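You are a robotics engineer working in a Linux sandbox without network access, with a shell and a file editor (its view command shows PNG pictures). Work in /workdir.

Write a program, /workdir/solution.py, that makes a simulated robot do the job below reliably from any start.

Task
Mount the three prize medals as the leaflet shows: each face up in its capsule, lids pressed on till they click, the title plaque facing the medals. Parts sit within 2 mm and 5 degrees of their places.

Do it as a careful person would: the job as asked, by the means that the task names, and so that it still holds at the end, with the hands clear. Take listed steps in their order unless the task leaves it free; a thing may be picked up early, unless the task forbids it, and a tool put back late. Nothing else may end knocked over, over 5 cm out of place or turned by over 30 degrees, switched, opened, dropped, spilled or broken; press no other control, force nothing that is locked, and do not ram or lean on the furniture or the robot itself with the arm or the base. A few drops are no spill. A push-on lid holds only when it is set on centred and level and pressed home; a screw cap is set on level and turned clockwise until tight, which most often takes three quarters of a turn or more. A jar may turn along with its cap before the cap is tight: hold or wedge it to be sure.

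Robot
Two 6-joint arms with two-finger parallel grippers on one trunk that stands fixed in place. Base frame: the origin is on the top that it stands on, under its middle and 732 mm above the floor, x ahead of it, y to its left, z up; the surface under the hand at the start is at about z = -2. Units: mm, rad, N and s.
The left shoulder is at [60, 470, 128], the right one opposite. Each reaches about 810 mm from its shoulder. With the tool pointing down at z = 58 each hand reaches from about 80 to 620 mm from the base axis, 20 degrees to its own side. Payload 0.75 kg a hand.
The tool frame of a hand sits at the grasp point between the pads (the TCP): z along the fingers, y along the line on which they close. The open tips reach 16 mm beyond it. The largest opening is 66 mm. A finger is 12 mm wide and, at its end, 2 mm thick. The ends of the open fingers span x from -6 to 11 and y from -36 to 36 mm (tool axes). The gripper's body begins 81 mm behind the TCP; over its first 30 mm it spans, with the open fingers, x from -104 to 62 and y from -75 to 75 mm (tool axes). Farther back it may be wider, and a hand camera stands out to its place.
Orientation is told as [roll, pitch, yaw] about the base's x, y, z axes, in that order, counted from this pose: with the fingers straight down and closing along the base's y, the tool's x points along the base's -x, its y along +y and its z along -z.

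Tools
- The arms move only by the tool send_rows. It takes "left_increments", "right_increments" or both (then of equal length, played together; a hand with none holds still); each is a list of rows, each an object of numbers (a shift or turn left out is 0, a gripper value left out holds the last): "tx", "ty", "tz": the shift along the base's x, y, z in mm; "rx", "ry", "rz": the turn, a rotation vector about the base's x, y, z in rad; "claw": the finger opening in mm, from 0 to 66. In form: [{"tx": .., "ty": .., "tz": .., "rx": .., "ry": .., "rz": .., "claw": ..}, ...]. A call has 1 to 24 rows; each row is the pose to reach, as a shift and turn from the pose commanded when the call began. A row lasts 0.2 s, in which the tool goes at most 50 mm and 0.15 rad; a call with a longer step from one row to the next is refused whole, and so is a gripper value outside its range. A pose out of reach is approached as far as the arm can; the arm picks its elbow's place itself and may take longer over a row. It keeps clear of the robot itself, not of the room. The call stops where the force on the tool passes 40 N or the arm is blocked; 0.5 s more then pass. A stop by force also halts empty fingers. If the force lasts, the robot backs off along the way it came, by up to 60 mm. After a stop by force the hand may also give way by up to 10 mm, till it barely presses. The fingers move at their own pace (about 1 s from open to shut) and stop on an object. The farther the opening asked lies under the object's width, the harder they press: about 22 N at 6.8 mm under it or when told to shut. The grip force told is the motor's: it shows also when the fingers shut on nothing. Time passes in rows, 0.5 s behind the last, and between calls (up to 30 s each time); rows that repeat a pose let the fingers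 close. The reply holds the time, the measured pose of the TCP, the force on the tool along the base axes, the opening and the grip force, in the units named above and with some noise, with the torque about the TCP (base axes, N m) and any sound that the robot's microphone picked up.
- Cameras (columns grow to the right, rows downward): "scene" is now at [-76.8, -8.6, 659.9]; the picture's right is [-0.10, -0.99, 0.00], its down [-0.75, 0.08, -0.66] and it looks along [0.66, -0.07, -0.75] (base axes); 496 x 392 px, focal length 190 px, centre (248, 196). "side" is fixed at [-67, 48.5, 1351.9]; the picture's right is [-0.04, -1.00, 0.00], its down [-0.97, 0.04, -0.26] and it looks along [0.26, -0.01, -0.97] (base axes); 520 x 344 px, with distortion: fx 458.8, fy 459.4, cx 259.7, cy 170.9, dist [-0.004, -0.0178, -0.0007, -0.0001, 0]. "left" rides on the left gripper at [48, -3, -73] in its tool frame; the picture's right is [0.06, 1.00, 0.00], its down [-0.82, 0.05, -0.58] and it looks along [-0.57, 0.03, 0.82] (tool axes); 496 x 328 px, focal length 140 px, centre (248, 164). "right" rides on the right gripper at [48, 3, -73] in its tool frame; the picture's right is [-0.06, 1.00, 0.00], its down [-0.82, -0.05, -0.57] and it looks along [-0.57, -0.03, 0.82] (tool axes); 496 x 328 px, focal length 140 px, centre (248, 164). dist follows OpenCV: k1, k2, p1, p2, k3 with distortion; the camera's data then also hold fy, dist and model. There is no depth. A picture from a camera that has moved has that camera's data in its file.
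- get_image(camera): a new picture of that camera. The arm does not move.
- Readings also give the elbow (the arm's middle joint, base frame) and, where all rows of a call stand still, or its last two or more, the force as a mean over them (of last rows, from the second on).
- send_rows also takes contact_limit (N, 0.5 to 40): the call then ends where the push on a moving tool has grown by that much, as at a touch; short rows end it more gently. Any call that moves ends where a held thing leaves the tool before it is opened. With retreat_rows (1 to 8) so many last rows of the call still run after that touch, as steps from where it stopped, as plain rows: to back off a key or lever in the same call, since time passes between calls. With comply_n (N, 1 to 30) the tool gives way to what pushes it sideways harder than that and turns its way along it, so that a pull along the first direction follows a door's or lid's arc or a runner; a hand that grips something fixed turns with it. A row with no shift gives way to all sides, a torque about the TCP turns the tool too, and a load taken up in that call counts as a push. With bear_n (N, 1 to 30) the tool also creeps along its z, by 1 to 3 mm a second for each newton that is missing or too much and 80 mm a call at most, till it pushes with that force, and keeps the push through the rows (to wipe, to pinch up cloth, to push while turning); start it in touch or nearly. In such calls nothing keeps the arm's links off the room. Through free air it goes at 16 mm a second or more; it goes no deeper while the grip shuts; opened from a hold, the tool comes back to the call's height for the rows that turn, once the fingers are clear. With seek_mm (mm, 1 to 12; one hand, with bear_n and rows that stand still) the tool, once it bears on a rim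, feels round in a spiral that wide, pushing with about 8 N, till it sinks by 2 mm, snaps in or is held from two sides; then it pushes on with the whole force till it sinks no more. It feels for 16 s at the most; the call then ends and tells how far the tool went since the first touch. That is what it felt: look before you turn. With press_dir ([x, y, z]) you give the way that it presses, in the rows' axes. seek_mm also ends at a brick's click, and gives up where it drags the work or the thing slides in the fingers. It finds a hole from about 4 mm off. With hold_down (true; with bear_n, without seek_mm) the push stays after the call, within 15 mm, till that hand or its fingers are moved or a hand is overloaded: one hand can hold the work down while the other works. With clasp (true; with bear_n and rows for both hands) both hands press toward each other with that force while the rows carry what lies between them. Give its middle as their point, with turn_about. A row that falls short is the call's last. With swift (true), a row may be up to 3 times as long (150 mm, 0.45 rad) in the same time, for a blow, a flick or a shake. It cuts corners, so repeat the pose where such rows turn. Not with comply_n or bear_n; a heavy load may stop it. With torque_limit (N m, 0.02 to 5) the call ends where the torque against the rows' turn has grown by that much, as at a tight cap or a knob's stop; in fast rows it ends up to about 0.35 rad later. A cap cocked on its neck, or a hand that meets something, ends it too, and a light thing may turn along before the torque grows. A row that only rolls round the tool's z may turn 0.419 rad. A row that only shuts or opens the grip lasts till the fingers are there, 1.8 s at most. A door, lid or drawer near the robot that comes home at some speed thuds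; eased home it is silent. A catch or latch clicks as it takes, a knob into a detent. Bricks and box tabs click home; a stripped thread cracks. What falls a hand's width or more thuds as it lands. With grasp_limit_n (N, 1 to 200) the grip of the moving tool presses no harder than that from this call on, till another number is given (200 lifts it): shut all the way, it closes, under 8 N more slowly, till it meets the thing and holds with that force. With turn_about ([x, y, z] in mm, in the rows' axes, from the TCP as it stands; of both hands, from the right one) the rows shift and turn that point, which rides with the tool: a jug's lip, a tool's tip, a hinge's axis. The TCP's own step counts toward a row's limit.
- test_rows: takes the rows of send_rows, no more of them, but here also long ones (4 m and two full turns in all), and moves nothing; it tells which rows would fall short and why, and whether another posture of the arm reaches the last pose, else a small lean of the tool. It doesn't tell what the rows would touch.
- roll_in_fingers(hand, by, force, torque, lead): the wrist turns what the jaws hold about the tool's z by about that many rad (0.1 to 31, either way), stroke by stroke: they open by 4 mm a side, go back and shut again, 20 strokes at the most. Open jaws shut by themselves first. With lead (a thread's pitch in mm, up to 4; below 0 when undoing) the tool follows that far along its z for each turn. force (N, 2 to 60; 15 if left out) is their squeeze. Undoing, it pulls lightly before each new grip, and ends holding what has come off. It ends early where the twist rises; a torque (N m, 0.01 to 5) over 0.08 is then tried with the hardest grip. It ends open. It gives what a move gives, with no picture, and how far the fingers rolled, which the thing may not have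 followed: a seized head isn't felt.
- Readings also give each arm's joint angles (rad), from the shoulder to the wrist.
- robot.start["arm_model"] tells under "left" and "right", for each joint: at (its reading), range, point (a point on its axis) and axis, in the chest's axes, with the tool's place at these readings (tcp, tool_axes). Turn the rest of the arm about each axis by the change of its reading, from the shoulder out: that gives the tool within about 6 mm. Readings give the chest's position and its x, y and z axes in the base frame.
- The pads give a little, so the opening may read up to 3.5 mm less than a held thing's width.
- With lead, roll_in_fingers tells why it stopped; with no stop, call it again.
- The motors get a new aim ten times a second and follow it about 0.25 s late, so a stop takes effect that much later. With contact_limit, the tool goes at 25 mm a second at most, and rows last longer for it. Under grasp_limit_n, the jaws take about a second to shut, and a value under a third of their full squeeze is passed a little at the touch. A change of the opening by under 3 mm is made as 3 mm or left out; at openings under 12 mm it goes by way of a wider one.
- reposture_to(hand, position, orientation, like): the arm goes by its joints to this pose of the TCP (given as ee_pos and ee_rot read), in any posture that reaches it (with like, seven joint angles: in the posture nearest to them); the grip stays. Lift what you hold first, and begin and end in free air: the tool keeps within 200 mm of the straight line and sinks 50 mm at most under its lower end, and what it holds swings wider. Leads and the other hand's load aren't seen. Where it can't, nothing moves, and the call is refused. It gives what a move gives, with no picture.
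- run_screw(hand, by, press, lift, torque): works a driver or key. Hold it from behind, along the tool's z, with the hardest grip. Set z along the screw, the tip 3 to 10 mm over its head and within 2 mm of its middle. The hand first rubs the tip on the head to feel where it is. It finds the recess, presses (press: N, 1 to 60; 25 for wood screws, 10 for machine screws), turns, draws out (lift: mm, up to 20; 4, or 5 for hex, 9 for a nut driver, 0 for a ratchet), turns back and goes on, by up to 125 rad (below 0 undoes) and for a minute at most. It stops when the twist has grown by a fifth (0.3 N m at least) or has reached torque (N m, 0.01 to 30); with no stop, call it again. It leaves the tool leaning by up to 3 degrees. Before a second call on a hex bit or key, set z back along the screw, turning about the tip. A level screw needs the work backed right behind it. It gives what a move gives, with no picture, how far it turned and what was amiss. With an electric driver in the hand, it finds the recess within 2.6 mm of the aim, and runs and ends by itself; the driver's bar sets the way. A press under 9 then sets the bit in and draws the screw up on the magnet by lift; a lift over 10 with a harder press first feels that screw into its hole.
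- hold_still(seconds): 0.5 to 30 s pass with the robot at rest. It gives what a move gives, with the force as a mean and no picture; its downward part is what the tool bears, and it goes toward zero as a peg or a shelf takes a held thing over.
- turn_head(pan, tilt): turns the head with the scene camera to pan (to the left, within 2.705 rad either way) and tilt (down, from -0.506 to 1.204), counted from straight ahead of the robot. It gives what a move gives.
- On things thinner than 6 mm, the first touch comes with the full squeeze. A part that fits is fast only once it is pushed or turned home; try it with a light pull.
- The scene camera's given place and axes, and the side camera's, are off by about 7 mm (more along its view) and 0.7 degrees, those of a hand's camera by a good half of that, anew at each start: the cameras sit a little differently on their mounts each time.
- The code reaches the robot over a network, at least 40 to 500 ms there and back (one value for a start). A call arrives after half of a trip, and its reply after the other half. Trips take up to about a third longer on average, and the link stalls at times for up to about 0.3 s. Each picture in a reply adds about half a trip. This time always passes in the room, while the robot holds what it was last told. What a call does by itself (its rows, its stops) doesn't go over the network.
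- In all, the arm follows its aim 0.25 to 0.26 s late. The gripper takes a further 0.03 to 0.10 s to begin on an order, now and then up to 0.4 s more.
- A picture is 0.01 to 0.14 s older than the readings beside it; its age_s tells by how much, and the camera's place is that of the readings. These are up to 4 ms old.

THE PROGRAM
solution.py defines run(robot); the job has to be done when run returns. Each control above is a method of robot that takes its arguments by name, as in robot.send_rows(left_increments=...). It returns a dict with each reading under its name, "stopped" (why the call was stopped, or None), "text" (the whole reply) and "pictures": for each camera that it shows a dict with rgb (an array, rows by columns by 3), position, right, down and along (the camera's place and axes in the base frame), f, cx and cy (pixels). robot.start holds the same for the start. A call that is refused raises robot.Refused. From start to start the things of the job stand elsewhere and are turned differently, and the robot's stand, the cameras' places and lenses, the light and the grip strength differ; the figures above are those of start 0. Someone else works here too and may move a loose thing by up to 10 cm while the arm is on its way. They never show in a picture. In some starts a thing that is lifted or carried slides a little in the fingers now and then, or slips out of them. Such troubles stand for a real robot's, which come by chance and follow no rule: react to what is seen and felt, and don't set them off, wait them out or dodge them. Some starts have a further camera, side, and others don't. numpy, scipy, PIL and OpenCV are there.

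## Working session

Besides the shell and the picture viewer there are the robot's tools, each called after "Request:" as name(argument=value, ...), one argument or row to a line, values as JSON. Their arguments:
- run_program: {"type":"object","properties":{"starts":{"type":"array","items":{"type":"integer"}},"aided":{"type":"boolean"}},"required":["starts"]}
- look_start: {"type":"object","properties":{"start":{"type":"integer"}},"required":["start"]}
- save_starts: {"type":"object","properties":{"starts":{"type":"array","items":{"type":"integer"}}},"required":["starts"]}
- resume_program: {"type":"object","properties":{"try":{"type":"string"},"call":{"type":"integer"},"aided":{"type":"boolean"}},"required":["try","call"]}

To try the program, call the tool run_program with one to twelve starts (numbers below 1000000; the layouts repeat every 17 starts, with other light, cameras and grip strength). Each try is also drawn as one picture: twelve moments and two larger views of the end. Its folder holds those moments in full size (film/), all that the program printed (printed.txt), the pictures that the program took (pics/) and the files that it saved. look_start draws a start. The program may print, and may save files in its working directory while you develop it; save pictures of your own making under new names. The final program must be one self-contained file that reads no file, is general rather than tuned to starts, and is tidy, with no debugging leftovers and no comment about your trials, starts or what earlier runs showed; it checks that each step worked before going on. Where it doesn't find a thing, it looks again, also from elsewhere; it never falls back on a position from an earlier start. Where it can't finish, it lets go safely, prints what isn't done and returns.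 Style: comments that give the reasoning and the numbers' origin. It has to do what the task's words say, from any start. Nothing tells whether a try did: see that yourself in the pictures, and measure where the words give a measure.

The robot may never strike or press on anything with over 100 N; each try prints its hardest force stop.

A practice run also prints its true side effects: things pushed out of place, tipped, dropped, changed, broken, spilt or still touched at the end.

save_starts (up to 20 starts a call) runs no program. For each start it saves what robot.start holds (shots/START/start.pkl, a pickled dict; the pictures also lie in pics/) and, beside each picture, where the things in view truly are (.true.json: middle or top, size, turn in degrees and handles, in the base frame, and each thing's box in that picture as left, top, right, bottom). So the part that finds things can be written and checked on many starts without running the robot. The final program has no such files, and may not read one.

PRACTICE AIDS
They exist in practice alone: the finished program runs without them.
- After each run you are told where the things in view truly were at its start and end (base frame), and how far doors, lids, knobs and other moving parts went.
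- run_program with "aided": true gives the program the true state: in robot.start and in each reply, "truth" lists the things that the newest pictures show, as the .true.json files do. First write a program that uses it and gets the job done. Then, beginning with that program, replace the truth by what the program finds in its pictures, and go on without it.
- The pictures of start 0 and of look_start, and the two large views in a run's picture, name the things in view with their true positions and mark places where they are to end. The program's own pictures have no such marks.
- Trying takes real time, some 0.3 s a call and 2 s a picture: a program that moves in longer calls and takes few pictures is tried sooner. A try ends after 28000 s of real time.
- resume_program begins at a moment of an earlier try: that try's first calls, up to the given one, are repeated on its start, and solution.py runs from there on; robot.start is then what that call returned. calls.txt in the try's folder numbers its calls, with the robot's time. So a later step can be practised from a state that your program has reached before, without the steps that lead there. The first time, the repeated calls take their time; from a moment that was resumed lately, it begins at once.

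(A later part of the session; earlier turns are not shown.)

Request:
run_program(
  starts=[112,113,114,115,116,117,118,119,120,121,122,123],
  aided=true,
)

```text
start 112: the program ran to its end; ended at 619 s after 401 calls; force stops 0; side effects: none; picture: runs/024_start112/film.png
truly, at the start (base frame, mm): small capsule cup middle [249.0, 387.0, 22.0], turned 82.0 degrees; bronze prize medal middle [372.0, 84.0, 25.0], turned -88.0 degrees; large capsule cup middle [211.0, 243.0, 22.0], turned 112.0 degrees; gold prize medal middle [376.0, -6.0, 25.0], turned -88.0 degrees; medium capsule cup middle [322.0, 411.0, 15.0], turned -175.0 degrees; silver prize medal middle [369.0, 179.0, 25.0], turned -88.0 degrees; title plaque middle [387.0, 300.0, 29.0], turned -88.0 degrees; small capsule lid middle [367.0, -105.0, 18.0], turned -51.0 degrees; large capsule lid middle [242.0, -220.0, 18.0], turned -170.0 degrees; medium capsule lid middle [185.0, -103.0, 16.0], turned 69.0 degrees; numbering press knob middle [315.0, -493.0, 74.0], turned to -0.0 degrees (shut 0.0, open 18.0); numbering press middle [319.0, -493.0, 42.0], turned -88.0 degrees; postcard bundle middle [617.0, -497.0, 54.0], turned -107.0 degrees; postcard bundle middle [606.0, -487.0, 32.0], turned -81.0 degrees; postage printer print key middle [573.0, -273.0, 130.0], slid to -0.0 (shut 0.0, open 3.0); library seal press lever middle [249.0, 655.0, 132.0], turned to -0.0 degrees (shut 0.0, open 26.0)
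truly, at the end (base frame, mm): small capsule cup middle [249.0, 156.0, 38.0], turned 47.0 degrees; bronze prize medal middle [248.0, 156.0, 43.0], turned -88.0 degrees; large capsule cup middle [252.0, 79.0, 38.0], turned 104.0 degrees; gold prize medal middle [252.0, 80.0, 43.0], turned -87.0 degrees; medium capsule cup middle [254.0, 1.0, 38.0], turned 92.0 degrees; silver prize medal middle [254.0, 1.0, 43.0], turned -87.0 degrees; title plaque middle [301.0, 81.0, 45.0], turned -88.0 degrees; small capsule lid middle [249.0, 156.0, 45.0], turned 0.0 degrees; large capsule lid middle [252.0, 79.0, 45.0], turned -155.0 degrees; medium capsule lid middle [254.0, 1.0, 45.0], turned -10.0 degrees; numbering press knob middle [315.0, -493.0, 74.0], turned to -0.0 degrees (shut 0.0, open 18.0); numbering press middle [319.0, -493.0, 42.0], turned -88.0 degrees; library seal press lever middle [249.0, 655.0, 132.0], turned to -0.0 degrees (shut 0.0, open 26.0); library seal press seal die middle [276.0, 656.0, 58.0], slid to -0.0 (shut 0.0, open 16.0); sleeve heat sealer bar middle [568.0, 437.0, 96.0], turned to -0.0 degrees (shut 0.0, open 24.0); library seal press middle [276.0, 656.0, 49.0], turned -88.0 degrees
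truly, parts that move: numbering press knob turns from 0 (shut) to 18 (open) degrees: -0 at the start, -0 to -0 on the way, -0 at the end; postage printer print key slides from 0 (shut) to 3 (open) mm: -0 at the start, -0 to -0 on the way, -0 at the end; library seal press lever turns from 0 (shut) to 26 (open) degrees: -0 at the start, -0 to -0 on the way, -0 at the end; library seal press seal die slides from 0 (shut) to 16 (open) mm: -0 at the start, -0 to -0 on the way, -0 at the end; sleeve heat sealer bar turns from 0 (shut) to 24 (open) degrees: -0 at the start, -0 to -0 on the way, -0 at the end; desk right top drawer slides from 0 (shut) to 360 (open) mm: 0 at the start, 0 to 0 on the way, 0 at the end
All three medals and the plaque are mounted.

start 113: the program ran to its end; ended at 688 s after 462 calls; force stops 0; side effects: none; picture: runs/024_start113/film.png
truly, at the start (base frame, mm): small capsule cup middle [223.0, 310.0, 21.0], turned 29.0 degrees; bronze prize medal middle [376.0, -9.0, 24.0], turned -96.0 degrees; large capsule cup middle [269.0, 226.0, 21.0], turned -37.0 degrees; gold prize medal middle [367.0, -98.0, 24.0], turned -96.0 degrees; medium capsule cup middle [381.0, 292.0, 21.0], turned 25.0 degrees; silver prize medal middle [385.0, 86.0, 24.0], turned -96.0 degrees; title plaque middle [420.0, 203.0, 28.0], turned -96.0 degrees; small capsule lid middle [360.0, -231.0, 17.0], turned 71.0 degrees; large capsule lid middle [141.0, -258.0, 11.0], turned -126.0 degrees; medium capsule lid middle [224.0, -167.0, 17.0], turned -96.0 degrees; postage printer print key middle [525.0, -390.0, 128.0], slid to -0.0 (shut 0.0, open 3.0); numbering press knob middle [239.0, -573.0, 73.0], turned to -0.0 degrees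 (shut 0.0, open 18.0); postage printer middle [537.0, -391.0, 61.0], turned -96.0 degrees; postcard bundle middle [539.0, -618.0, 53.0], turned -115.0 degrees; postcard bundle middle [529.0, -607.0, 31.0], turned -89.0 degrees; numbering press middle [243.0, -573.0, 41.0], turned -96.0 degrees
truly, at the end (base frame, mm): small capsule cup middle [263.0, 79.0, 37.0], turned 24.0 degrees; bronze prize medal middle [263.0, 79.0, 42.0], turned -96.0 degrees; large capsule cup middle [256.0, 3.0, 37.0], turned -56.0 degrees; gold prize medal middle [256.0, 3.0, 42.0], turned -96.0 degrees; medium capsule cup middle [248.0, -75.0, 37.0], turned 12.0 degrees; silver prize medal middle [247.0, -75.0, 42.0], turned -97.0 degrees; title plaque middle [305.0, 0.0, 44.0], turned -95.0 degrees; small capsule lid middle [263.0, 79.0, 43.0], turned 103.0 degrees; large capsule lid middle [256.0, 3.0, 43.0], turned -170.0 degrees; medium capsule lid middle [248.0, -75.0, 43.0], turned -91.0 degrees; library seal press lever middle [332.0, 574.0, 131.0], turned to -0.0 degrees (shut 0.0, open 26.0); numbering press knob middle [239.0, -573.0, 73.0], turned to -0.0 degrees (shut 0.0, open 18.0); library seal press seal die middle [359.0, 571.0, 57.0], slid to -0.0 (shut 0.0, open 16.0); postage printer print key middle [525.0, -390.0, 128.0], slid to -0.0 (shut 0.0, open 3.0); numbering press middle [243.0, -573.0, 41.0], turned -96.0 degrees; library seal press middle [359.0, 571.0, 48.0], turned -96.0 degrees
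truly, parts that move: postage printer print key slides from 0 (shut) to 3 (open) mm: -0 at the start, -0 to -0 on the way, -0 at the end; numbering press knob turns from 0 (shut) to 18 (open) degrees: -0 at the start, -0 to -0 on the way, -0 at the end; library seal press lever turns from 0 (shut) to 26 (open) degrees: -0 at the start, -0 to -0 on the way, -0 at the end; library seal press seal die slides from 0 (shut) to 16 (open) mm: -0 at the start, -0 to -0 on the way, -0 at the end; sleeve heat sealer bar turns from 0 (shut) to 24 (open) degrees: -0 at the start, -0 to -0 on the way, -0 at the end; coin counting bank zero key slides from 0 (shut) to 3 (open) mm: -0 at the start, -0 to -0 on the way, -0 at the end; desk right top drawer slides from 0 (shut) to 360 (open) mm: 0 at the start, 0 to 0 on the way, 0 at the end
All three medals and the plaque are mounted.

start 114: the program ran to its end; ended at 1120 s after 757 calls; force stops 0; side effects: none; picture: runs/024_start114/film.png
truly, at the start (base frame, mm): small capsule cup middle [180.0, 273.0, 8.0], turned 28.0 degrees; bronze prize medal middle [352.0, -71.0, 25.0], turned -95.0 degrees; large capsule cup middle [315.0, 251.0, 19.0], turned -45.0 degrees; gold prize medal middle [345.0, -160.0, 25.0], turned -95.0 degrees; medium capsule cup middle [327.0, 161.0, 22.0], turned -59.0 degrees; silver prize medal middle [360.0, 24.0, 25.0], turned -95.0 degrees; title plaque middle [393.0, 142.0, 29.0], turned -95.0 degrees; small capsule lid middle [324.0, -307.0, 18.0], turned 79.0 degrees; large capsule lid middle [144.0, -329.0, 18.0], turned -40.0 degrees; medium capsule lid middle [239.0, -227.0, 18.0], turned 80.0 degrees; medal stand middle [243.0, -61.0, 26.0], turned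 -95.0 degrees; medal board middle [287.0, -65.0, 11.0], turned -95.0 degrees; medal leaflet middle [563.0, -157.0, 132.0], turned -95.0 degrees; library seal press lever middle [299.0, 511.0, 132.0], turned to -0.0 degrees (shut 0.0, open 26.0); sleeve heat sealer bar middle [590.0, 256.0, 96.0], turned to -0.0 degrees (shut 0.0, open 24.0); library seal press seal die middle [326.0, 509.0, 58.0], slid to -0.0 (shut 0.0, open 16.0)
truly, at the end (base frame, mm): small capsule cup middle [239.0, 15.0, 38.0], turned 16.0 degrees; bronze prize medal middle [238.0, 14.0, 43.0], turned -94.0 degrees; large capsule cup middle [231.0, -60.0, 38.0], turned -162.0 degrees; gold prize medal middle [231.0, -60.0, 43.0], turned -93.0 degrees; medium capsule cup middle [226.0, -138.0, 38.0], turned -78.0 degrees; silver prize medal middle [225.0, -139.0, 43.0], turned -95.0 degrees; title plaque middle [264.0, -72.0, 46.0], turned -95.0 degrees; small capsule lid middle [239.0, 15.0, 44.0], turned 120.0 degrees; large capsule lid middle [231.0, -60.0, 44.0], turned -29.0 degrees; medium capsule lid middle [226.0, -138.0, 44.0], turned 83.0 degrees; library seal press lever middle [299.0, 511.0, 132.0], turned to -0.0 degrees (shut 0.0, open 26.0); library seal press seal die middle [326.0, 509.0, 58.0], slid to -0.0 (shut 0.0, open 16.0); library seal press middle [326.0, 509.0, 49.0], turned -95.0 degrees; postage printer print key middle [507.0, -450.0, 129.0], slid to -0.0 (shut 0.0, open 3.0); numbering press knob middle [224.0, -637.0, 74.0], turned to -0.0 degrees (shut 0.0, open 18.0); postage printer middle [520.0, -451.0, 62.0], turned -95.0 degrees
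truly, parts that move: library seal press lever turns from 0 (shut) to 26 (open) degrees: -0 at the start, -0 to -0 on the way, -0 at the end; sleeve heat sealer bar turns from 0 (shut) to 24 (open) degrees: -0 at the start, -0 to -0 on the way, -0 at the end; library seal press seal die slides from 0 (shut) to 16 (open) mm: -0 at the start, -0 to -0 on the way, -0 at the end; coin counting bank zero key slides from 0 (shut) to 3 (open) mm: -0 at the start, -0 to -0 on the way, -0 at the end; postage printer print key slides from 0 (shut) to 3 (open) mm: -0 at the start, -0 to -0 on the way, -0 at the end; numbering press knob turns from 0 (shut) to 18 (open) degrees: -0 at the start, -0 to -0 on the way, -0 at the end; hole punch lever turns from 0 (shut) to 20 (open) degrees: -0 at the start, -0 to -0 on the way, -0 at the end; desk right top drawer slides from 0 (shut) to 360 (open) mm: 0 at the start, 0 to 0 on the way, 0 at the end
The turn of the small medal could not be checked.
title plaque: it is not to be found
Not done: title plaque

start 115: the program ran to its end; ended at 941 s after 492 calls; force stops 0; side effects: none; picture: runs/024_start115/film.png
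truly, at the start (base frame, mm): small capsule cup middle [264.0, 352.0, 20.0], turned 69.0 degrees; bronze prize medal middle [360.0, 43.0, 23.0], turned -93.0 degrees; large capsule cup middle [295.0, 254.0, 20.0], turned 69.0 degrees; gold prize medal middle [356.0, -47.0, 23.0], turned -93.0 degrees; medium capsule cup middle [341.0, 323.0, 20.0], turned 4.0 degrees; silver prize medal middle [365.0, 138.0, 23.0], turned -93.0 degrees; title plaque middle [394.0, 257.0, 27.0], turned -93.0 degrees; small capsule lid middle [291.0, -136.0, 16.0], turned -139.0 degrees; large capsule lid middle [225.0, -246.0, 16.0], turned 147.0 degrees; medium capsule lid middle [217.0, -122.0, 16.0], turned -93.0 degrees; numbering press knob middle [251.0, -527.0, 72.0], turned to -0.0 degrees (shut 0.0, open 18.0); library seal press lever middle [288.0, 622.0, 130.0], turned to -0.0 degrees (shut 0.0, open 26.0); numbering press middle [255.0, -527.0, 40.0], turned -93.0 degrees; postage printer print key middle [528.0, -331.0, 127.0], slid to -0.0 (shut 0.0, open 3.0); library seal press seal die middle [315.0, 621.0, 56.0], slid to -0.0 (shut 0.0, open 16.0); sleeve heat sealer bar middle [587.0, 377.0, 93.0], turned to -0.0 degrees (shut 0.0, open 24.0)
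truly, at the end (base frame, mm): small capsule cup middle [243.0, 126.0, 36.0], turned 62.0 degrees; bronze prize medal middle [243.0, 126.0, 41.0], turned -93.0 degrees; large capsule cup middle [239.0, 50.0, 36.0], turned 48.0 degrees; gold prize medal middle [240.0, 50.0, 41.0], turned -93.0 degrees; medium capsule cup middle [236.0, -29.0, 36.0], turned -41.0 degrees; silver prize medal middle [237.0, -29.0, 41.0], turned -93.0 degrees; title plaque middle [289.0, 48.0, 43.0], turned -93.0 degrees; small capsule lid middle [243.0, 126.0, 42.0], turned -107.0 degrees; large capsule lid middle [239.0, 50.0, 42.0], turned 167.0 degrees; medium capsule lid middle [236.0, -29.0, 42.0], turned -94.0 degrees; numbering press knob middle [251.0, -527.0, 72.0], turned to -0.0 degrees (shut 0.0, open 18.0); library seal press lever middle [288.0, 622.0, 130.0], turned to -0.0 degrees (shut 0.0, open 26.0); numbering press middle [255.0, -527.0, 40.0], turned -93.0 degrees; library seal press seal die middle [315.0, 621.0, 56.0], slid to -0.0 (shut 0.0, open 16.0); postage printer print key middle [528.0, -331.0, 127.0], slid to -0.0 (shut 0.0, open 3.0); library seal press middle [315.0, 621.0, 47.0], turned -93.0 degrees
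truly, parts that move: numbering press knob turns from 0 (shut) to 18 (open) degrees: -0 at the start, -0 to -0 on the way, -0 at the end; library seal press lever turns from 0 (shut) to 26 (open) degrees: -0 at the start, -0 to -0 on the way, -0 at the end; postage printer print key slides from 0 (shut) to 3 (open) mm: -0 at the start, -0 to -0 on the way, -0 at the end; library seal press seal die slides from 0 (shut) to 16 (open) mm: -0 at the start, -0 to -0 on the way, -0 at the end; sleeve heat sealer bar turns from 0 (shut) to 24 (open) degrees: -0 at the start, -0 to -0 on the way, -0 at the end; desk right top drawer slides from 0 (shut) to 360 (open) mm: 0 at the start, 0 to 0 on the way, 0 at the end
All three medals and the plaque are mounted.

start 116: the program ran to its end; ended at 842 s after 511 calls; force stops 0; side effects: none; picture: runs/024_start116/film.png
truly, at the start (base frame, mm): small capsule cup middle [174.0, 216.0, 14.0], turned 161.0 degrees; bronze prize medal middle [347.0, -70.0, 24.0], turned -97.0 degrees; large capsule cup middle [263.0, 111.0, 21.0], turned 1.0 degrees; gold prize medal middle [336.0, -159.0, 24.0], turned -97.0 degrees; medium capsule cup middle [389.0, 230.0, 21.0], turned -109.0 degrees; silver prize medal middle [358.0, 24.0, 24.0], turned -97.0 degrees; title plaque middle [394.0, 141.0, 28.0], turned -97.0 degrees; small capsule lid middle [289.0, -238.0, 17.0], turned 53.0 degrees; large capsule lid middle [139.0, -255.0, 17.0], turned 18.0 degrees; medium capsule lid middle [279.0, -318.0, 17.0], turned -127.0 degrees; medal board middle [282.0, -62.0, 10.0], turned -97.0 degrees; medal stand middle [237.0, -57.0, 25.0], turned -97.0 degrees; medal leaflet middle [556.0, -102.0, 131.0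], turned -94.0 degrees; library seal press lever middle [313.0, 513.0, 131.0], turned to -0.0 degrees (shut 0.0, open 26.0); library seal press seal die middle [339.0, 510.0, 57.0], slid to -0.0 (shut 0.0, open 16.0); sleeve heat sealer bar middle [594.0, 249.0, 94.0], turned to -0.0 degrees (shut 0.0, open 24.0)
truly, at the end (base frame, mm): small capsule cup middle [236.0, 20.0, 37.0], turned -142.0 degrees; bronze prize medal middle [235.0, 20.0, 42.0], turned -96.0 degrees; large capsule cup middle [226.0, -56.0, 37.0], turned -10.0 degrees; gold prize medal middle [226.0, -56.0, 42.0], turned -96.0 degrees; medium capsule cup middle [218.0, -132.0, 37.0], turned 179.0 degrees; silver prize medal middle [218.0, -133.0, 42.0], turned -96.0 degrees; title plaque middle [276.0, -61.0, 44.0], turned -97.0 degrees; small capsule lid middle [236.0, 20.0, 43.0], turned 84.0 degrees; large capsule lid middle [226.0, -56.0, 43.0], turned 17.0 degrees; medium capsule lid middle [218.0, -132.0, 43.0], turned -109.0 degrees; library seal press lever middle [313.0, 513.0, 131.0], turned to -0.0 degrees (shut 0.0, open 26.0); library seal press seal die middle [339.0, 510.0, 57.0], slid to -0.0 (shut 0.0, open 16.0); postage printer print key middle [489.0, -454.0, 128.0], slid to -0.0 (shut 0.0, open 3.0); library seal press middle [339.0, 510.0, 48.0], turned -97.0 degrees; numbering press knob middle [201.0, -632.0, 73.0], turned to -0.0 degrees (shut 0.0, open 18.0); postage printer middle [502.0, -455.0, 61.0], turned -97.0 degrees
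truly, parts that move: library seal press lever turns from 0 (shut) to 26 (open) degrees: -0 at the start, -0 to -0 on the way, -0 at the end; library seal press seal die slides from 0 (shut) to 16 (open) mm: -0 at the start, -0 to -0 on the way, -0 at the end; sleeve heat sealer bar turns from 0 (shut) to 24 (open) degrees: -0 at the start, -0 to -0 on the way, -0 at the end; postage printer print key slides from 0 (shut) to 3 (open) mm: -0 at the start, -0 to -0 on the way, -0 at the end; numbering press knob turns from 0 (shut) to 18 (open) degrees: -0 at the start, -0 to -0 on the way, -0 at the end; hole punch lever turns from 0 (shut) to 20 (open) degrees: -0 at the start, -0 to -0 on the way, -0 at the end; desk right top drawer slides from 0 (shut) to 360 (open) mm: 0 at the start, 0 to 0 on the way, 0 at the end
All three medals and the plaque are mounted.

start 117: the program ran to its end; ended at 806 s after 461 calls; force stops 0; side effects: none; picture: runs/024_start117/film.png
truly, at the start (base frame, mm): small capsule cup middle [399.0, 243.0, 18.0], turned -88.0 degrees; bronze prize medal middle [351.0, -71.0, 25.0], turned -96.0 degrees; large capsule cup middle [280.0, 95.0, 22.0], turned 82.0 degrees; gold prize medal middle [341.0, -161.0, 25.0], turned -96.0 degrees; medium capsule cup middle [322.0, 176.0, 22.0], turned 71.0 degrees; silver prize medal middle [361.0, 23.0, 25.0], turned -96.0 degrees; title plaque middle [398.0, 140.0, 30.0], turned -96.0 degrees; small capsule lid middle [326.0, -251.0, 18.0], turned -71.0 degrees; large capsule lid middle [148.0, -344.0, 18.0], turned 175.0 degrees; medium capsule lid middle [324.0, -365.0, 18.0], turned 56.0 degrees; medal stand middle [242.0, -59.0, 27.0], turned -96.0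 degrees; medal board middle [286.0, -64.0, 12.0], turned -96.0 degrees; medal leaflet middle [528.0, -125.0, 132.0], turned -95.0 degrees; sleeve heat sealer bar middle [597.0, 248.0, 96.0], turned to -0.0 degrees (shut 0.0, open 24.0); picture postcard middle [687.0, -174.0, 308.0], turned -96.0 degrees; library seal press lever middle [314.0, 512.0, 132.0], turned to -0.0 degrees (shut 0.0, open 26.0)
truly, at the end (base frame, mm): small capsule cup middle [240.0, 18.0, 38.0], turned 151.0 degrees; bronze prize medal middle [240.0, 18.0, 44.0], turned -96.0 degrees; large capsule cup middle [231.0, -58.0, 38.0], turned 76.0 degrees; gold prize medal middle [231.0, -59.0, 44.0], turned -97.0 degrees; medium capsule cup middle [222.0, -136.0, 38.0], turned 17.0 degrees; silver prize medal middle [222.0, -137.0, 44.0], turned -94.0 degrees; title plaque middle [280.0, -62.0, 46.0], turned -96.0 degrees; small capsule lid middle [240.0, 18.0, 45.0], turned -41.0 degrees; large capsule lid middle [231.0, -58.0, 45.0], turned -168.0 degrees; medium capsule lid middle [222.0, -136.0, 45.0], turned 77.0 degrees; library seal press lever middle [314.0, 512.0, 132.0], turned to -0.0 degrees (shut 0.0, open 26.0); library seal press seal die middle [341.0, 509.0, 58.0], slid to -0.0 (shut 0.0, open 16.0); postage printer print key middle [495.0, -455.0, 130.0], slid to -0.0 (shut 0.0, open 3.0); library seal press middle [341.0, 509.0, 50.0], turned -96.0 degrees; numbering press knob middle [207.0, -634.0, 75.0], turned to -0.0 degrees (shut 0.0, open 18.0); postage printer middle [508.0, -456.0, 62.0], turned -96.0 degrees
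truly, parts that move: sleeve heat sealer bar turns from 0 (shut) to 24 (open) degrees: -0 at the start, -0 to -0 on the way, -0 at the end; library seal press lever turns from 0 (shut) to 26 (open) degrees: -0 at the start, -0 to -0 on the way, -0 at the end; library seal press seal die slides from 0 (shut) to 16 (open) mm: -0 at the start, -0 to -0 on the way, -0 at the end; postage printer print key slides from 0 (shut) to 3 (open) mm: -0 at the start, -0 to -0 on the way, -0 at the end; numbering press knob turns from 0 (shut) to 18 (open) degrees: -0 at the start, -0 to -0 on the way, -0 at the end; coin counting bank zero key slides from 0 (shut) to 3 (open) mm: -0 at the start, -0 to -0 on the way, -0 at the end; hole punch lever turns from 0 (shut) to 20 (open) degrees: -0 at the start, -0 to -0 on the way, -0 at the end; desk right top drawer slides from 0 (shut) to 360 (open) mm: 30.3 at the start, 30.3 to 30.3 on the way, 30.3 at the end
All three medals and the plaque are mounted.

start 118: the program ran to its end; ended at 718 s after 422 calls; force stops 0; side effects: none; picture: runs/024_start118/film.png
truly, at the start (base frame, mm): small capsule cup middle [146.0, 311.0, 14.0], turned -157.0 degrees; bronze prize medal middle [374.0, 68.0, 21.0], turned -83.0 degrees; large capsule cup middle [245.0, 244.0, 18.0], turned 100.0 degrees; gold prize medal middle [385.0, -21.0, 21.0], turned -83.0 degrees; medium capsule cup middle [295.0, 364.0, 18.0], turned -118.0 degrees; silver prize medal middle [363.0, 162.0, 21.0], turned -83.0 degrees; title plaque middle [372.0, 284.0, 26.0], turned -83.0 degrees; small capsule lid middle [390.0, -177.0, 14.0], turned 45.0 degrees; large capsule lid middle [243.0, -228.0, 14.0], turned 119.0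 degrees; medium capsule lid middle [310.0, -124.0, 14.0], turned 99.0 degrees; medal stand middle [265.0, 55.0, 23.0], turned -83.0 degrees; medal board middle [310.0, 60.0, 8.0], turned -83.0 degrees; medal leaflet middle [551.0, 84.0, 128.0], turned -82.0 degrees; sleeve heat sealer bar middle [541.0, 436.0, 92.0], turned to -0.0 degrees (shut 0.0, open 24.0); library seal press lever middle [206.0, 627.0, 128.0], turned to -0.0 degrees (shut 0.0, open 26.0); sleeve heat sealer middle [530.0, 434.0, 34.0], turned -83.0 degrees
truly, at the end (base frame, mm): small capsule cup middle [246.0, 130.0, 34.0], turned 153.0 degrees; bronze prize medal middle [245.0, 130.0, 40.0], turned -85.0 degrees; large capsule cup middle [255.0, 55.0, 34.0], turned 76.0 degrees; gold prize medal middle [254.0, 55.0, 40.0], turned -83.0 degrees; medium capsule cup middle [264.0, -23.0, 34.0], turned -161.0 degrees; silver prize medal middle [264.0, -23.0, 40.0], turned -82.0 degrees; title plaque middle [303.0, 61.0, 42.0], turned -83.0 degrees; small capsule lid middle [246.0, 130.0, 41.0], turned 104.0 degrees; large capsule lid middle [255.0, 55.0, 41.0], turned 126.0 degrees; medium capsule lid middle [264.0, -23.0, 41.0], turned 110.0 degrees; numbering press knob middle [363.0, -512.0, 71.0], turned to -0.0 degrees (shut 0.0, open 18.0); library seal press lever middle [206.0, 627.0, 128.0], turned to -0.0 degrees (shut 0.0, open 26.0); numbering press middle [367.0, -512.0, 39.0], turned -83.0 degrees; library seal press seal die middle [232.0, 630.0, 55.0], slid to -0.0 (shut 0.0, open 16.0); sleeve heat sealer bar middle [541.0, 436.0, 92.0], turned to -0.0 degrees (shut 0.0, open 24.0); library seal press middle [232.0, 630.0, 46.0], turned -83.0 degrees
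truly, parts that move: sleeve heat sealer bar turns from 0 (shut) to 24 (open) degrees: -0 at the start, -0 to -0 on the way, -0 at the end; library seal press lever turns from 0 (shut) to 26 (open) degrees: -0 at the start, -0 to -0 on the way, -0 at the end; library seal press seal die slides from 0 (shut) to 16 (open) mm: -0 at the start, -0 to -0 on the way, -0 at the end; numbering press knob turns from 0 (shut) to 18 (open) degrees: -0 at the start, -0 to -0 on the way, -0 at the end; postage printer print key slides from 0 (shut) to 3 (open) mm: -0 at the start, -0 to -0 on the way, -0 at the end; desk right top drawer slides from 0 (shut) to 360 (open) mm: 0 at the start, 0 to 0 on the way, 0 at the end
All three medals and the plaque are mounted.

start 119: the program ran to its end; ended at 707 s after 474 calls; force stops 0; side effects: none; picture: runs/024_start119/film.png
truly, at the start (base frame, mm): small capsule cup middle [248.0, 296.0, 20.0], turned -15.0 degrees; bronze prize medal middle [383.0, 2.0, 23.0], turned -96.0 degrees; large capsule cup middle [267.0, 190.0, 20.0], turned -96.0 degrees; gold prize medal middle [374.0, -87.0, 23.0], turned -96.0 degrees; medium capsule cup middle [316.0, 295.0, 20.0], turned -161.0 degrees; silver prize medal middle [393.0, 97.0, 23.0], turned -96.0 degrees; title plaque middle [428.0, 214.0, 28.0], turned -96.0 degrees; small capsule lid middle [381.0, -193.0, 16.0], turned 84.0 degrees; large capsule lid middle [161.0, -301.0, 10.0], turned -45.0 degrees; medium capsule lid middle [169.0, -154.0, 13.0], turned -169.0 degrees; medal stand middle [274.0, 13.0, 25.0], turned -96.0 degrees; medal board middle [319.0, 9.0, 10.0], turned -96.0 degrees; medal leaflet middle [584.0, -15.0, 130.0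], turned -100.0 degrees; library seal press lever middle [342.0, 584.0, 130.0], turned to -0.0 degrees (shut 0.0, open 26.0); sleeve heat sealer bar middle [627.0, 324.0, 94.0], turned to -0.0 degrees (shut 0.0, open 24.0); library seal press seal die middle [369.0, 582.0, 56.0], slid to -0.0 (shut 0.0, open 16.0)
truly, at the end (base frame, mm): small capsule cup middle [271.0, 91.0, 36.0], turned -30.0 degrees; bronze prize medal middle [271.0, 92.0, 42.0], turned -94.0 degrees; large capsule cup middle [263.0, 15.0, 36.0], turned -109.0 degrees; gold prize medal middle [263.0, 15.0, 42.0], turned -96.0 degrees; medium capsule cup middle [255.0, -63.0, 36.0], turned -172.0 degrees; silver prize medal middle [255.0, -63.0, 42.0], turned -97.0 degrees; title plaque middle [312.0, 10.0, 44.0], turned -96.0 degrees; small capsule lid middle [271.0, 91.0, 43.0], turned 111.0 degrees; large capsule lid middle [263.0, 15.0, 43.0], turned -37.0 degrees; medium capsule lid middle [255.0, -63.0, 43.0], turned 152.0 degrees; library seal press lever middle [342.0, 584.0, 130.0], turned to -0.0 degrees (shut 0.0, open 26.0); numbering press knob middle [244.0, -562.0, 73.0], turned to -0.0 degrees (shut 0.0, open 18.0); library seal press seal die middle [369.0, 582.0, 56.0], slid to -0.0 (shut 0.0, open 16.0); numbering press middle [248.0, -562.0, 41.0], turned -96.0 degrees; postage printer print key middle [531.0, -380.0, 128.0], slid to -0.0 (shut 0.0, open 3.0); library seal press middle [369.0, 582.0, 48.0], turned -96.0 degrees
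truly, parts that move: library seal press lever turns from 0 (shut) to 26 (open) degrees: -0 at the start, -0 to -0 on the way, -0 at the end; sleeve heat sealer bar turns from 0 (shut) to 24 (open) degrees: -0 at the start, -0 to -0 on the way, -0 at the end; library seal press seal die slides from 0 (shut) to 16 (open) mm: -0 at the start, -0 to -0 on the way, -0 at the end; numbering press knob turns from 0 (shut) to 18 (open) degrees: -0 at the start, -0 to -0 on the way, -0 at the end; postage printer print key slides from 0 (shut) to 3 (open) mm: -0 at the start, -0 to -0 on the way, -0 at the end
All three medals and the plaque are mounted.

start 120: the program ran to its end; ended at 696 s after 499 calls; force stops 0; side effects: none; picture: runs/024_start120/film.png
truly, at the start (base frame, mm): small capsule cup middle [173.0, 211.0, 6.0], turned -27.0 degrees; bronze prize medal middle [371.0, -68.0, 16.0], turned -92.0 degrees; large capsule cup middle [331.0, 191.0, 13.0], turned -10.0 degrees; gold prize medal middle [368.0, -158.0, 16.0], turned -92.0 degrees; medium capsule cup middle [253.0, 256.0, 9.0], turned -89.0 degrees; silver prize medal middle [374.0, 27.0, 16.0], turned -92.0 degrees; title plaque middle [401.0, 146.0, 21.0], turned -92.0 degrees; small capsule lid middle [332.0, -234.0, 9.0], turned 131.0 degrees; large capsule lid middle [204.0, -383.0, 6.0], turned 56.0 degrees; medium capsule lid middle [170.0, -241.0, 7.0], turned 43.0 degrees; postage printer print key middle [546.0, -439.0, 121.0], slid to -0.0 (shut 0.0, open 3.0); postage printer middle [558.0, -439.0, 53.0], turned -92.0 degrees; numbering press knob middle [273.0, -640.0, 66.0], turned to -0.0 degrees (shut 0.0, open 18.0); numbering press middle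 [277.0, -640.0, 34.0], turned -92.0 degrees; postcard bundle middle [574.0, -665.0, 46.0], turned -111.0 degrees; postcard bundle middle [564.0, -654.0, 24.0], turned -85.0 degrees
truly, at the end (base frame, mm): small capsule cup middle [253.0, 12.0, 29.0], turned 17.0 degrees; bronze prize medal middle [253.0, 12.0, 35.0], turned -92.0 degrees; large capsule cup middle [250.0, -65.0, 29.0], turned -34.0 degrees; gold prize medal middle [250.0, -65.0, 35.0], turned -92.0 degrees; medium capsule cup middle [248.0, -143.0, 29.0], turned -92.0 degrees; silver prize medal middle [247.0, -143.0, 35.0], turned -91.0 degrees; title plaque middle [300.0, -65.0, 37.0], turned -92.0 degrees; small capsule lid middle [253.0, 12.0, 36.0], turned 157.0 degrees; large capsule lid middle [250.0, -65.0, 36.0], turned 75.0 degrees; medium capsule lid middle [248.0, -143.0, 36.0], turned -39.0 degrees; library seal press lever middle [288.0, 510.0, 124.0], turned to -0.0 degrees (shut 0.0, open 26.0); library seal press seal die middle [315.0, 509.0, 50.0], slid to -0.0 (shut 0.0, open 16.0); library seal press middle [315.0, 509.0, 41.0], turned -92.0 degrees; numbering press knob middle [273.0, -640.0, 66.0], turned to -0.0 degrees (shut 0.0, open 18.0); postage printer print key middle [546.0, -439.0, 121.0], slid to -0.0 (shut 0.0, open 3.0); numbering press middle [277.0, -640.0, 34.0], turned -92.0 degrees
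truly, parts that move: postage printer print key slides from 0 (shut) to 3 (open) mm: -0 at the start, -0 to -0 on the way, -0 at the end; numbering press knob turns from 0 (shut) to 18 (open) degrees: -0 at the start, -0 to -0 on the way, -0 at the end; library seal press lever turns from 0 (shut) to 26 (open) degrees: -0 at the start, -0 to -0 on the way, -0 at the end; library seal press seal die slides from 0 (shut) to 16 (open) mm: -0 at the start, -0 to -0 on the way, -0 at the end; hole punch lever turns from 0 (shut) to 20 (open) degrees: -0 at the start, -0 to -0 on the way, -0 at the end; sleeve heat sealer bar turns from 0 (shut) to 24 (open) degrees: -0 at the start, -0 to -0 on the way, -0 at the end; coin counting bank zero key slides from 0 (shut) to 3 (open) mm: -0 at the start, -0 to -0 on the way, -0 at the end; desk right top drawer slides from 0 (shut) to 360 (open) mm: 0 at the start, 0 to 0 on the way, 0 at the end
All three medals and the plaque are mounted.

start 121: the program ran to its end; ended at 665 s after 428 calls; force stops 0; side effects: none; picture: runs/024_start121/film.png
truly, at the start (base frame, mm): small capsule cup middle [229.0, 273.0, 13.0], turned 105.0 degrees; bronze prize medal middle [366.0, 5.0, 16.0], turned -94.0 degrees; large capsule cup middle [316.0, 286.0, 13.0], turned -2.0 degrees; gold prize medal middle [360.0, -85.0, 16.0], turned -94.0 degrees; medium capsule cup middle [458.0, 245.0, 7.0], turned 172.0 degrees; silver prize medal middle [372.0, 100.0, 16.0], turned -94.0 degrees; title plaque middle [402.0, 218.0, 20.0], turned -94.0 degrees; small capsule lid middle [359.0, -220.0, 9.0], turned 61.0 degrees; large capsule lid middle [226.0, -302.0, 7.0], turned 83.0 degrees; medium capsule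 lid middle [158.0, -167.0, 6.0], turned 179.0 degrees; medal stand middle [256.0, 12.0, 17.0], turned -94.0 degrees; medal board middle [301.0, 9.0, 2.0], turned -94.0 degrees; medal leaflet middle [556.0, -55.0, 123.0], turned -97.0 degrees; library seal press lever middle [301.0, 585.0, 123.0], turned to -0.0 degrees (shut 0.0, open 26.0); library seal press seal die middle [328.0, 584.0, 49.0], slid to -0.0 (shut 0.0, open 16.0); sleeve heat sealer bar middle [597.0, 336.0, 87.0], turned to -0.0 degrees (shut 0.0, open 24.0)
truly, at the end (base frame, mm): small capsule cup middle [250.0, 90.0, 29.0], turned 89.0 degrees; bronze prize medal middle [251.0, 89.0, 34.0], turned -92.0 degrees; large capsule cup middle [246.0, 13.0, 29.0], turned -28.0 degrees; gold prize medal middle [247.0, 12.0, 34.0], turned -96.0 degrees; medium capsule cup middle [241.0, -65.0, 29.0], turned 91.0 degrees; silver prize medal middle [241.0, -65.0, 34.0], turned -95.0 degrees; title plaque middle [295.0, 10.0, 36.0], turned -93.0 degrees; small capsule lid middle [250.0, 90.0, 35.0], turned 92.0 degrees; large capsule lid middle [246.0, 13.0, 35.0], turned 167.0 degrees; medium capsule lid middle [241.0, -65.0, 35.0], turned 132.0 degrees; library seal press lever middle [301.0, 585.0, 123.0], turned to -0.0 degrees (shut 0.0, open 26.0); numbering press knob middle [250.0, -564.0, 65.0], turned to -0.0 degrees (shut 0.0, open 18.0); library seal press seal die middle [328.0, 584.0, 49.0], slid to -0.0 (shut 0.0, open 16.0); postage printer print key middle [529.0, -371.0, 120.0], slid to -0.0 (shut 0.0, open 3.0); numbering press middle [254.0, -564.0, 33.0], turned -94.0 degrees; library seal press middle [328.0, 584.0, 40.0], turned -94.0 degrees
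truly, parts that move: library seal press lever turns from 0 (shut) to 26 (open) degrees: -0 at the start, -0 to -0 on the way, -0 at the end; library seal press seal die slides from 0 (shut) to 16 (open) mm: -0 at the start, -0 to -0 on the way, -0 at the end; sleeve heat sealer bar turns from 0 (shut) to 24 (open) degrees: -0 at the start, -0 to -0 on the way, -0 at the end; numbering press knob turns from 0 (shut) to 18 (open) degrees: -0 at the start, -0 to -0 on the way, -0 at the end; postage printer print key slides from 0 (shut) to 3 (open) mm: -0 at the start, -0 to -0 on the way, -0 at the end; desk right top drawer slides from 0 (shut) to 360 (open) mm: 0 at the start, 0 to 0 on the way, 0 at the end
All three medals and the plaque are mounted.

start 122: the program ran to its end; ended at 758 s after 484 calls; force stops 0; side effects: none; picture: runs/024_start122/film.png
truly, at the start (base frame, mm): small capsule cup middle [418.0, 278.0, 9.0], turned 48.0 degrees; bronze prize medal middle [366.0, 32.0, 18.0], turned -85.0 degrees; large capsule cup middle [298.0, 247.0, 15.0], turned 95.0 degrees; gold prize medal middle [373.0, -58.0, 18.0], turned -85.0 degrees; medium capsule cup middle [326.0, 335.0, 15.0], turned -46.0 degrees; silver prize medal middle [358.0, 127.0, 18.0], turned -85.0 degrees; title plaque middle [371.0, 248.0, 23.0], turned -85.0 degrees; small capsule lid middle [411.0, -169.0, 11.0], turned -179.0 degrees; large capsule lid middle [214.0, -286.0, 8.0], turned 76.0 degrees; medium capsule lid middle [311.0, -292.0, 8.0], turned 14.0 degrees; numbering press knob middle [332.0, -548.0, 68.0], turned to -0.0 degrees (shut 0.0, open 18.0); numbering press middle [336.0, -547.0, 36.0], turned -85.0 degrees; postage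 printer print key middle [580.0, -317.0, 123.0], slid to -0.0 (shut 0.0, open 3.0); postcard bundle middle [634.0, -538.0, 48.0], turned -104.0 degrees; postcard bundle middle [623.0, -529.0, 26.0], turned -78.0 degrees; postage printer middle [593.0, -316.0, 55.0], turned -85.0 degrees
truly, at the end (base frame, mm): small capsule cup middle [240.0, 99.0, 31.0], turned -9.0 degrees; bronze prize medal middle [240.0, 99.0, 37.0], turned -87.0 degrees; large capsule cup middle [245.0, 22.0, 31.0], turned 72.0 degrees; gold prize medal middle [245.0, 22.0, 37.0], turned -83.0 degrees; medium capsule cup middle [253.0, -56.0, 31.0], turned -112.0 degrees; silver prize medal middle [253.0, -56.0, 37.0], turned -84.0 degrees; title plaque middle [295.0, 27.0, 39.0], turned -85.0 degrees; small capsule lid middle [240.0, 99.0, 38.0], turned -176.0 degrees; large capsule lid middle [245.0, 22.0, 38.0], turned 80.0 degrees; medium capsule lid middle [253.0, -56.0, 38.0], turned 96.0 degrees; library seal press lever middle [219.0, 597.0, 125.0], turned to -0.0 degrees (shut 0.0, open 26.0); numbering press knob middle [332.0, -548.0, 68.0], turned to -0.0 degrees (shut 0.0, open 18.0); library seal press seal die middle [246.0, 599.0, 51.0], slid to -0.0 (shut 0.0, open 16.0); numbering press middle [336.0, -547.0, 36.0], turned -85.0 degrees; library seal press middle [246.0, 599.0, 43.0], turned -85.0 degrees; sleeve heat sealer bar middle [547.0, 393.0, 89.0], turned to -0.0 degrees (shut 0.0, open 24.0)
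truly, parts that move: numbering press knob turns from 0 (shut) to 18 (open) degrees: -0 at the start, -0 to -0 on the way, -0 at the end; postage printer print key slides from 0 (shut) to 3 (open) mm: -0 at the start, -0 to -0 on the way, -0 at the end; library seal press lever turns from 0 (shut) to 26 (open) degrees: -0 at the start, -0 to -0 on the way, -0 at the end; library seal press seal die slides from 0 (shut) to 16 (open) mm: -0 at the start, -0 to -0 on the way, -0 at the end; sleeve heat sealer bar turns from 0 (shut) to 24 (open) degrees: -0 at the start, -0 to -0 on the way, -0 at the end; desk right top drawer slides from 0 (shut) to 360 (open) mm: 66.8 at the start, 66.8 to 66.8 on the way, 66.8 at the end
All three medals and the plaque are mounted.

start 123: the program ran to its end; ended at 637 s after 420 calls; force stops 0; side effects: none; picture: runs/024_start123/film.png
truly, at the start (base frame, mm): small capsule cup middle [447.0, 216.0, 21.0], turned -8.0 degrees; bronze prize medal middle [383.0, -4.0, 24.0], turned -91.0 degrees; large capsule cup middle [300.0, 188.0, 21.0], turned 31.0 degrees; gold prize medal middle [381.0, -94.0, 24.0], turned -91.0 degrees; medium capsule cup middle [328.0, 267.0, 21.0], turned -106.0 degrees; silver prize medal middle [386.0, 91.0, 24.0], turned -91.0 degrees; title plaque middle [412.0, 210.0, 28.0], turned -91.0 degrees; small capsule lid middle [405.0, -198.0, 17.0], turned 82.0 degrees; large capsule lid middle [266.0, -307.0, 17.0], turned -89.0 degrees; medium capsule lid middle [173.0, -177.0, 11.0], turned -148.0 degrees; medal stand middle [273.0, -2.0, 25.0], turned -91.0 degrees; medal board middle [318.0, -3.0, 10.0], turned -91.0 degrees; sleeve heat sealer bar middle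 [601.0, 335.0, 95.0], turned to -0.0 degrees (shut 0.0, open 24.0); medal leaflet middle [586.0, -49.0, 131.0], turned -95.0 degrees; sleeve heat sealer middle [590.0, 336.0, 36.0], turned -91.0 degrees; library seal press lever middle [297.0, 573.0, 131.0], turned to -0.0 degrees (shut 0.0, open 26.0)
truly, at the end (base frame, mm): small capsule cup middle [264.0, 75.0, 37.0], turned -93.0 degrees; bronze prize medal middle [264.0, 74.0, 42.0], turned -92.0 degrees; large capsule cup middle [262.0, -1.0, 37.0], turned 14.0 degrees; gold prize medal middle [262.0, -1.0, 42.0], turned -91.0 degrees; medium capsule cup middle [260.0, -79.0, 37.0], turned -136.0 degrees; silver prize medal middle [260.0, -78.0, 42.0], turned -91.0 degrees; title plaque middle [312.0, -2.0, 44.0], turned -91.0 degrees; small capsule lid middle [264.0, 75.0, 43.0], turned 99.0 degrees; large capsule lid middle [262.0, -1.0, 43.0], turned -61.0 degrees; medium capsule lid middle [260.0, -79.0, 43.0], turned 175.0 degrees; library seal press lever middle [297.0, 573.0, 131.0], turned to -0.0 degrees (shut 0.0, open 26.0); numbering press knob middle [289.0, -577.0, 73.0], turned to -0.0 degrees (shut 0.0, open 18.0); library seal press seal die middle [324.0, 572.0, 57.0], slid to -0.0 (shut 0.0, open 16.0); library seal press middle [324.0, 572.0, 48.0], turned -91.0 degrees; numbering press middle [292.0, -577.0, 41.0], turned -91.0 degrees; postage printer print key middle [560.0, -374.0, 128.0], slid to -0.0 (shut 0.0, open 3.0)
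truly, parts that move: sleeve heat sealer bar turns from 0 (shut) to 24 (open) degrees: -0 at the start, -0 to -0 on the way, -0 at the end; library seal press lever turns from 0 (shut) to 26 (open) degrees: -0 at the start, -0 to -0 on the way, -0 at the end; library seal press seal die slides from 0 (shut) to 16 (open) mm: -0 at the start, -0 to -0 on the way, -0 at the end; numbering press knob turns from 0 (shut) to 18 (open) degrees: -0 at the start, -0 to -0 on the way, -0 at the end; postage printer print key slides from 0 (shut) to 3 (open) mm: -0 at the start, -0 to -0 on the way, -0 at the end; coin counting bank zero key slides from 0 (shut) to 3 (open) mm: -0 at the start, -0 to -0 on the way, -0 at the end; desk right top drawer slides from 0 (shut) to 360 (open) mm: 0 at the start, 0 to 0 on the way, 0 at the end
All three medals and the plaque are mounted.
```

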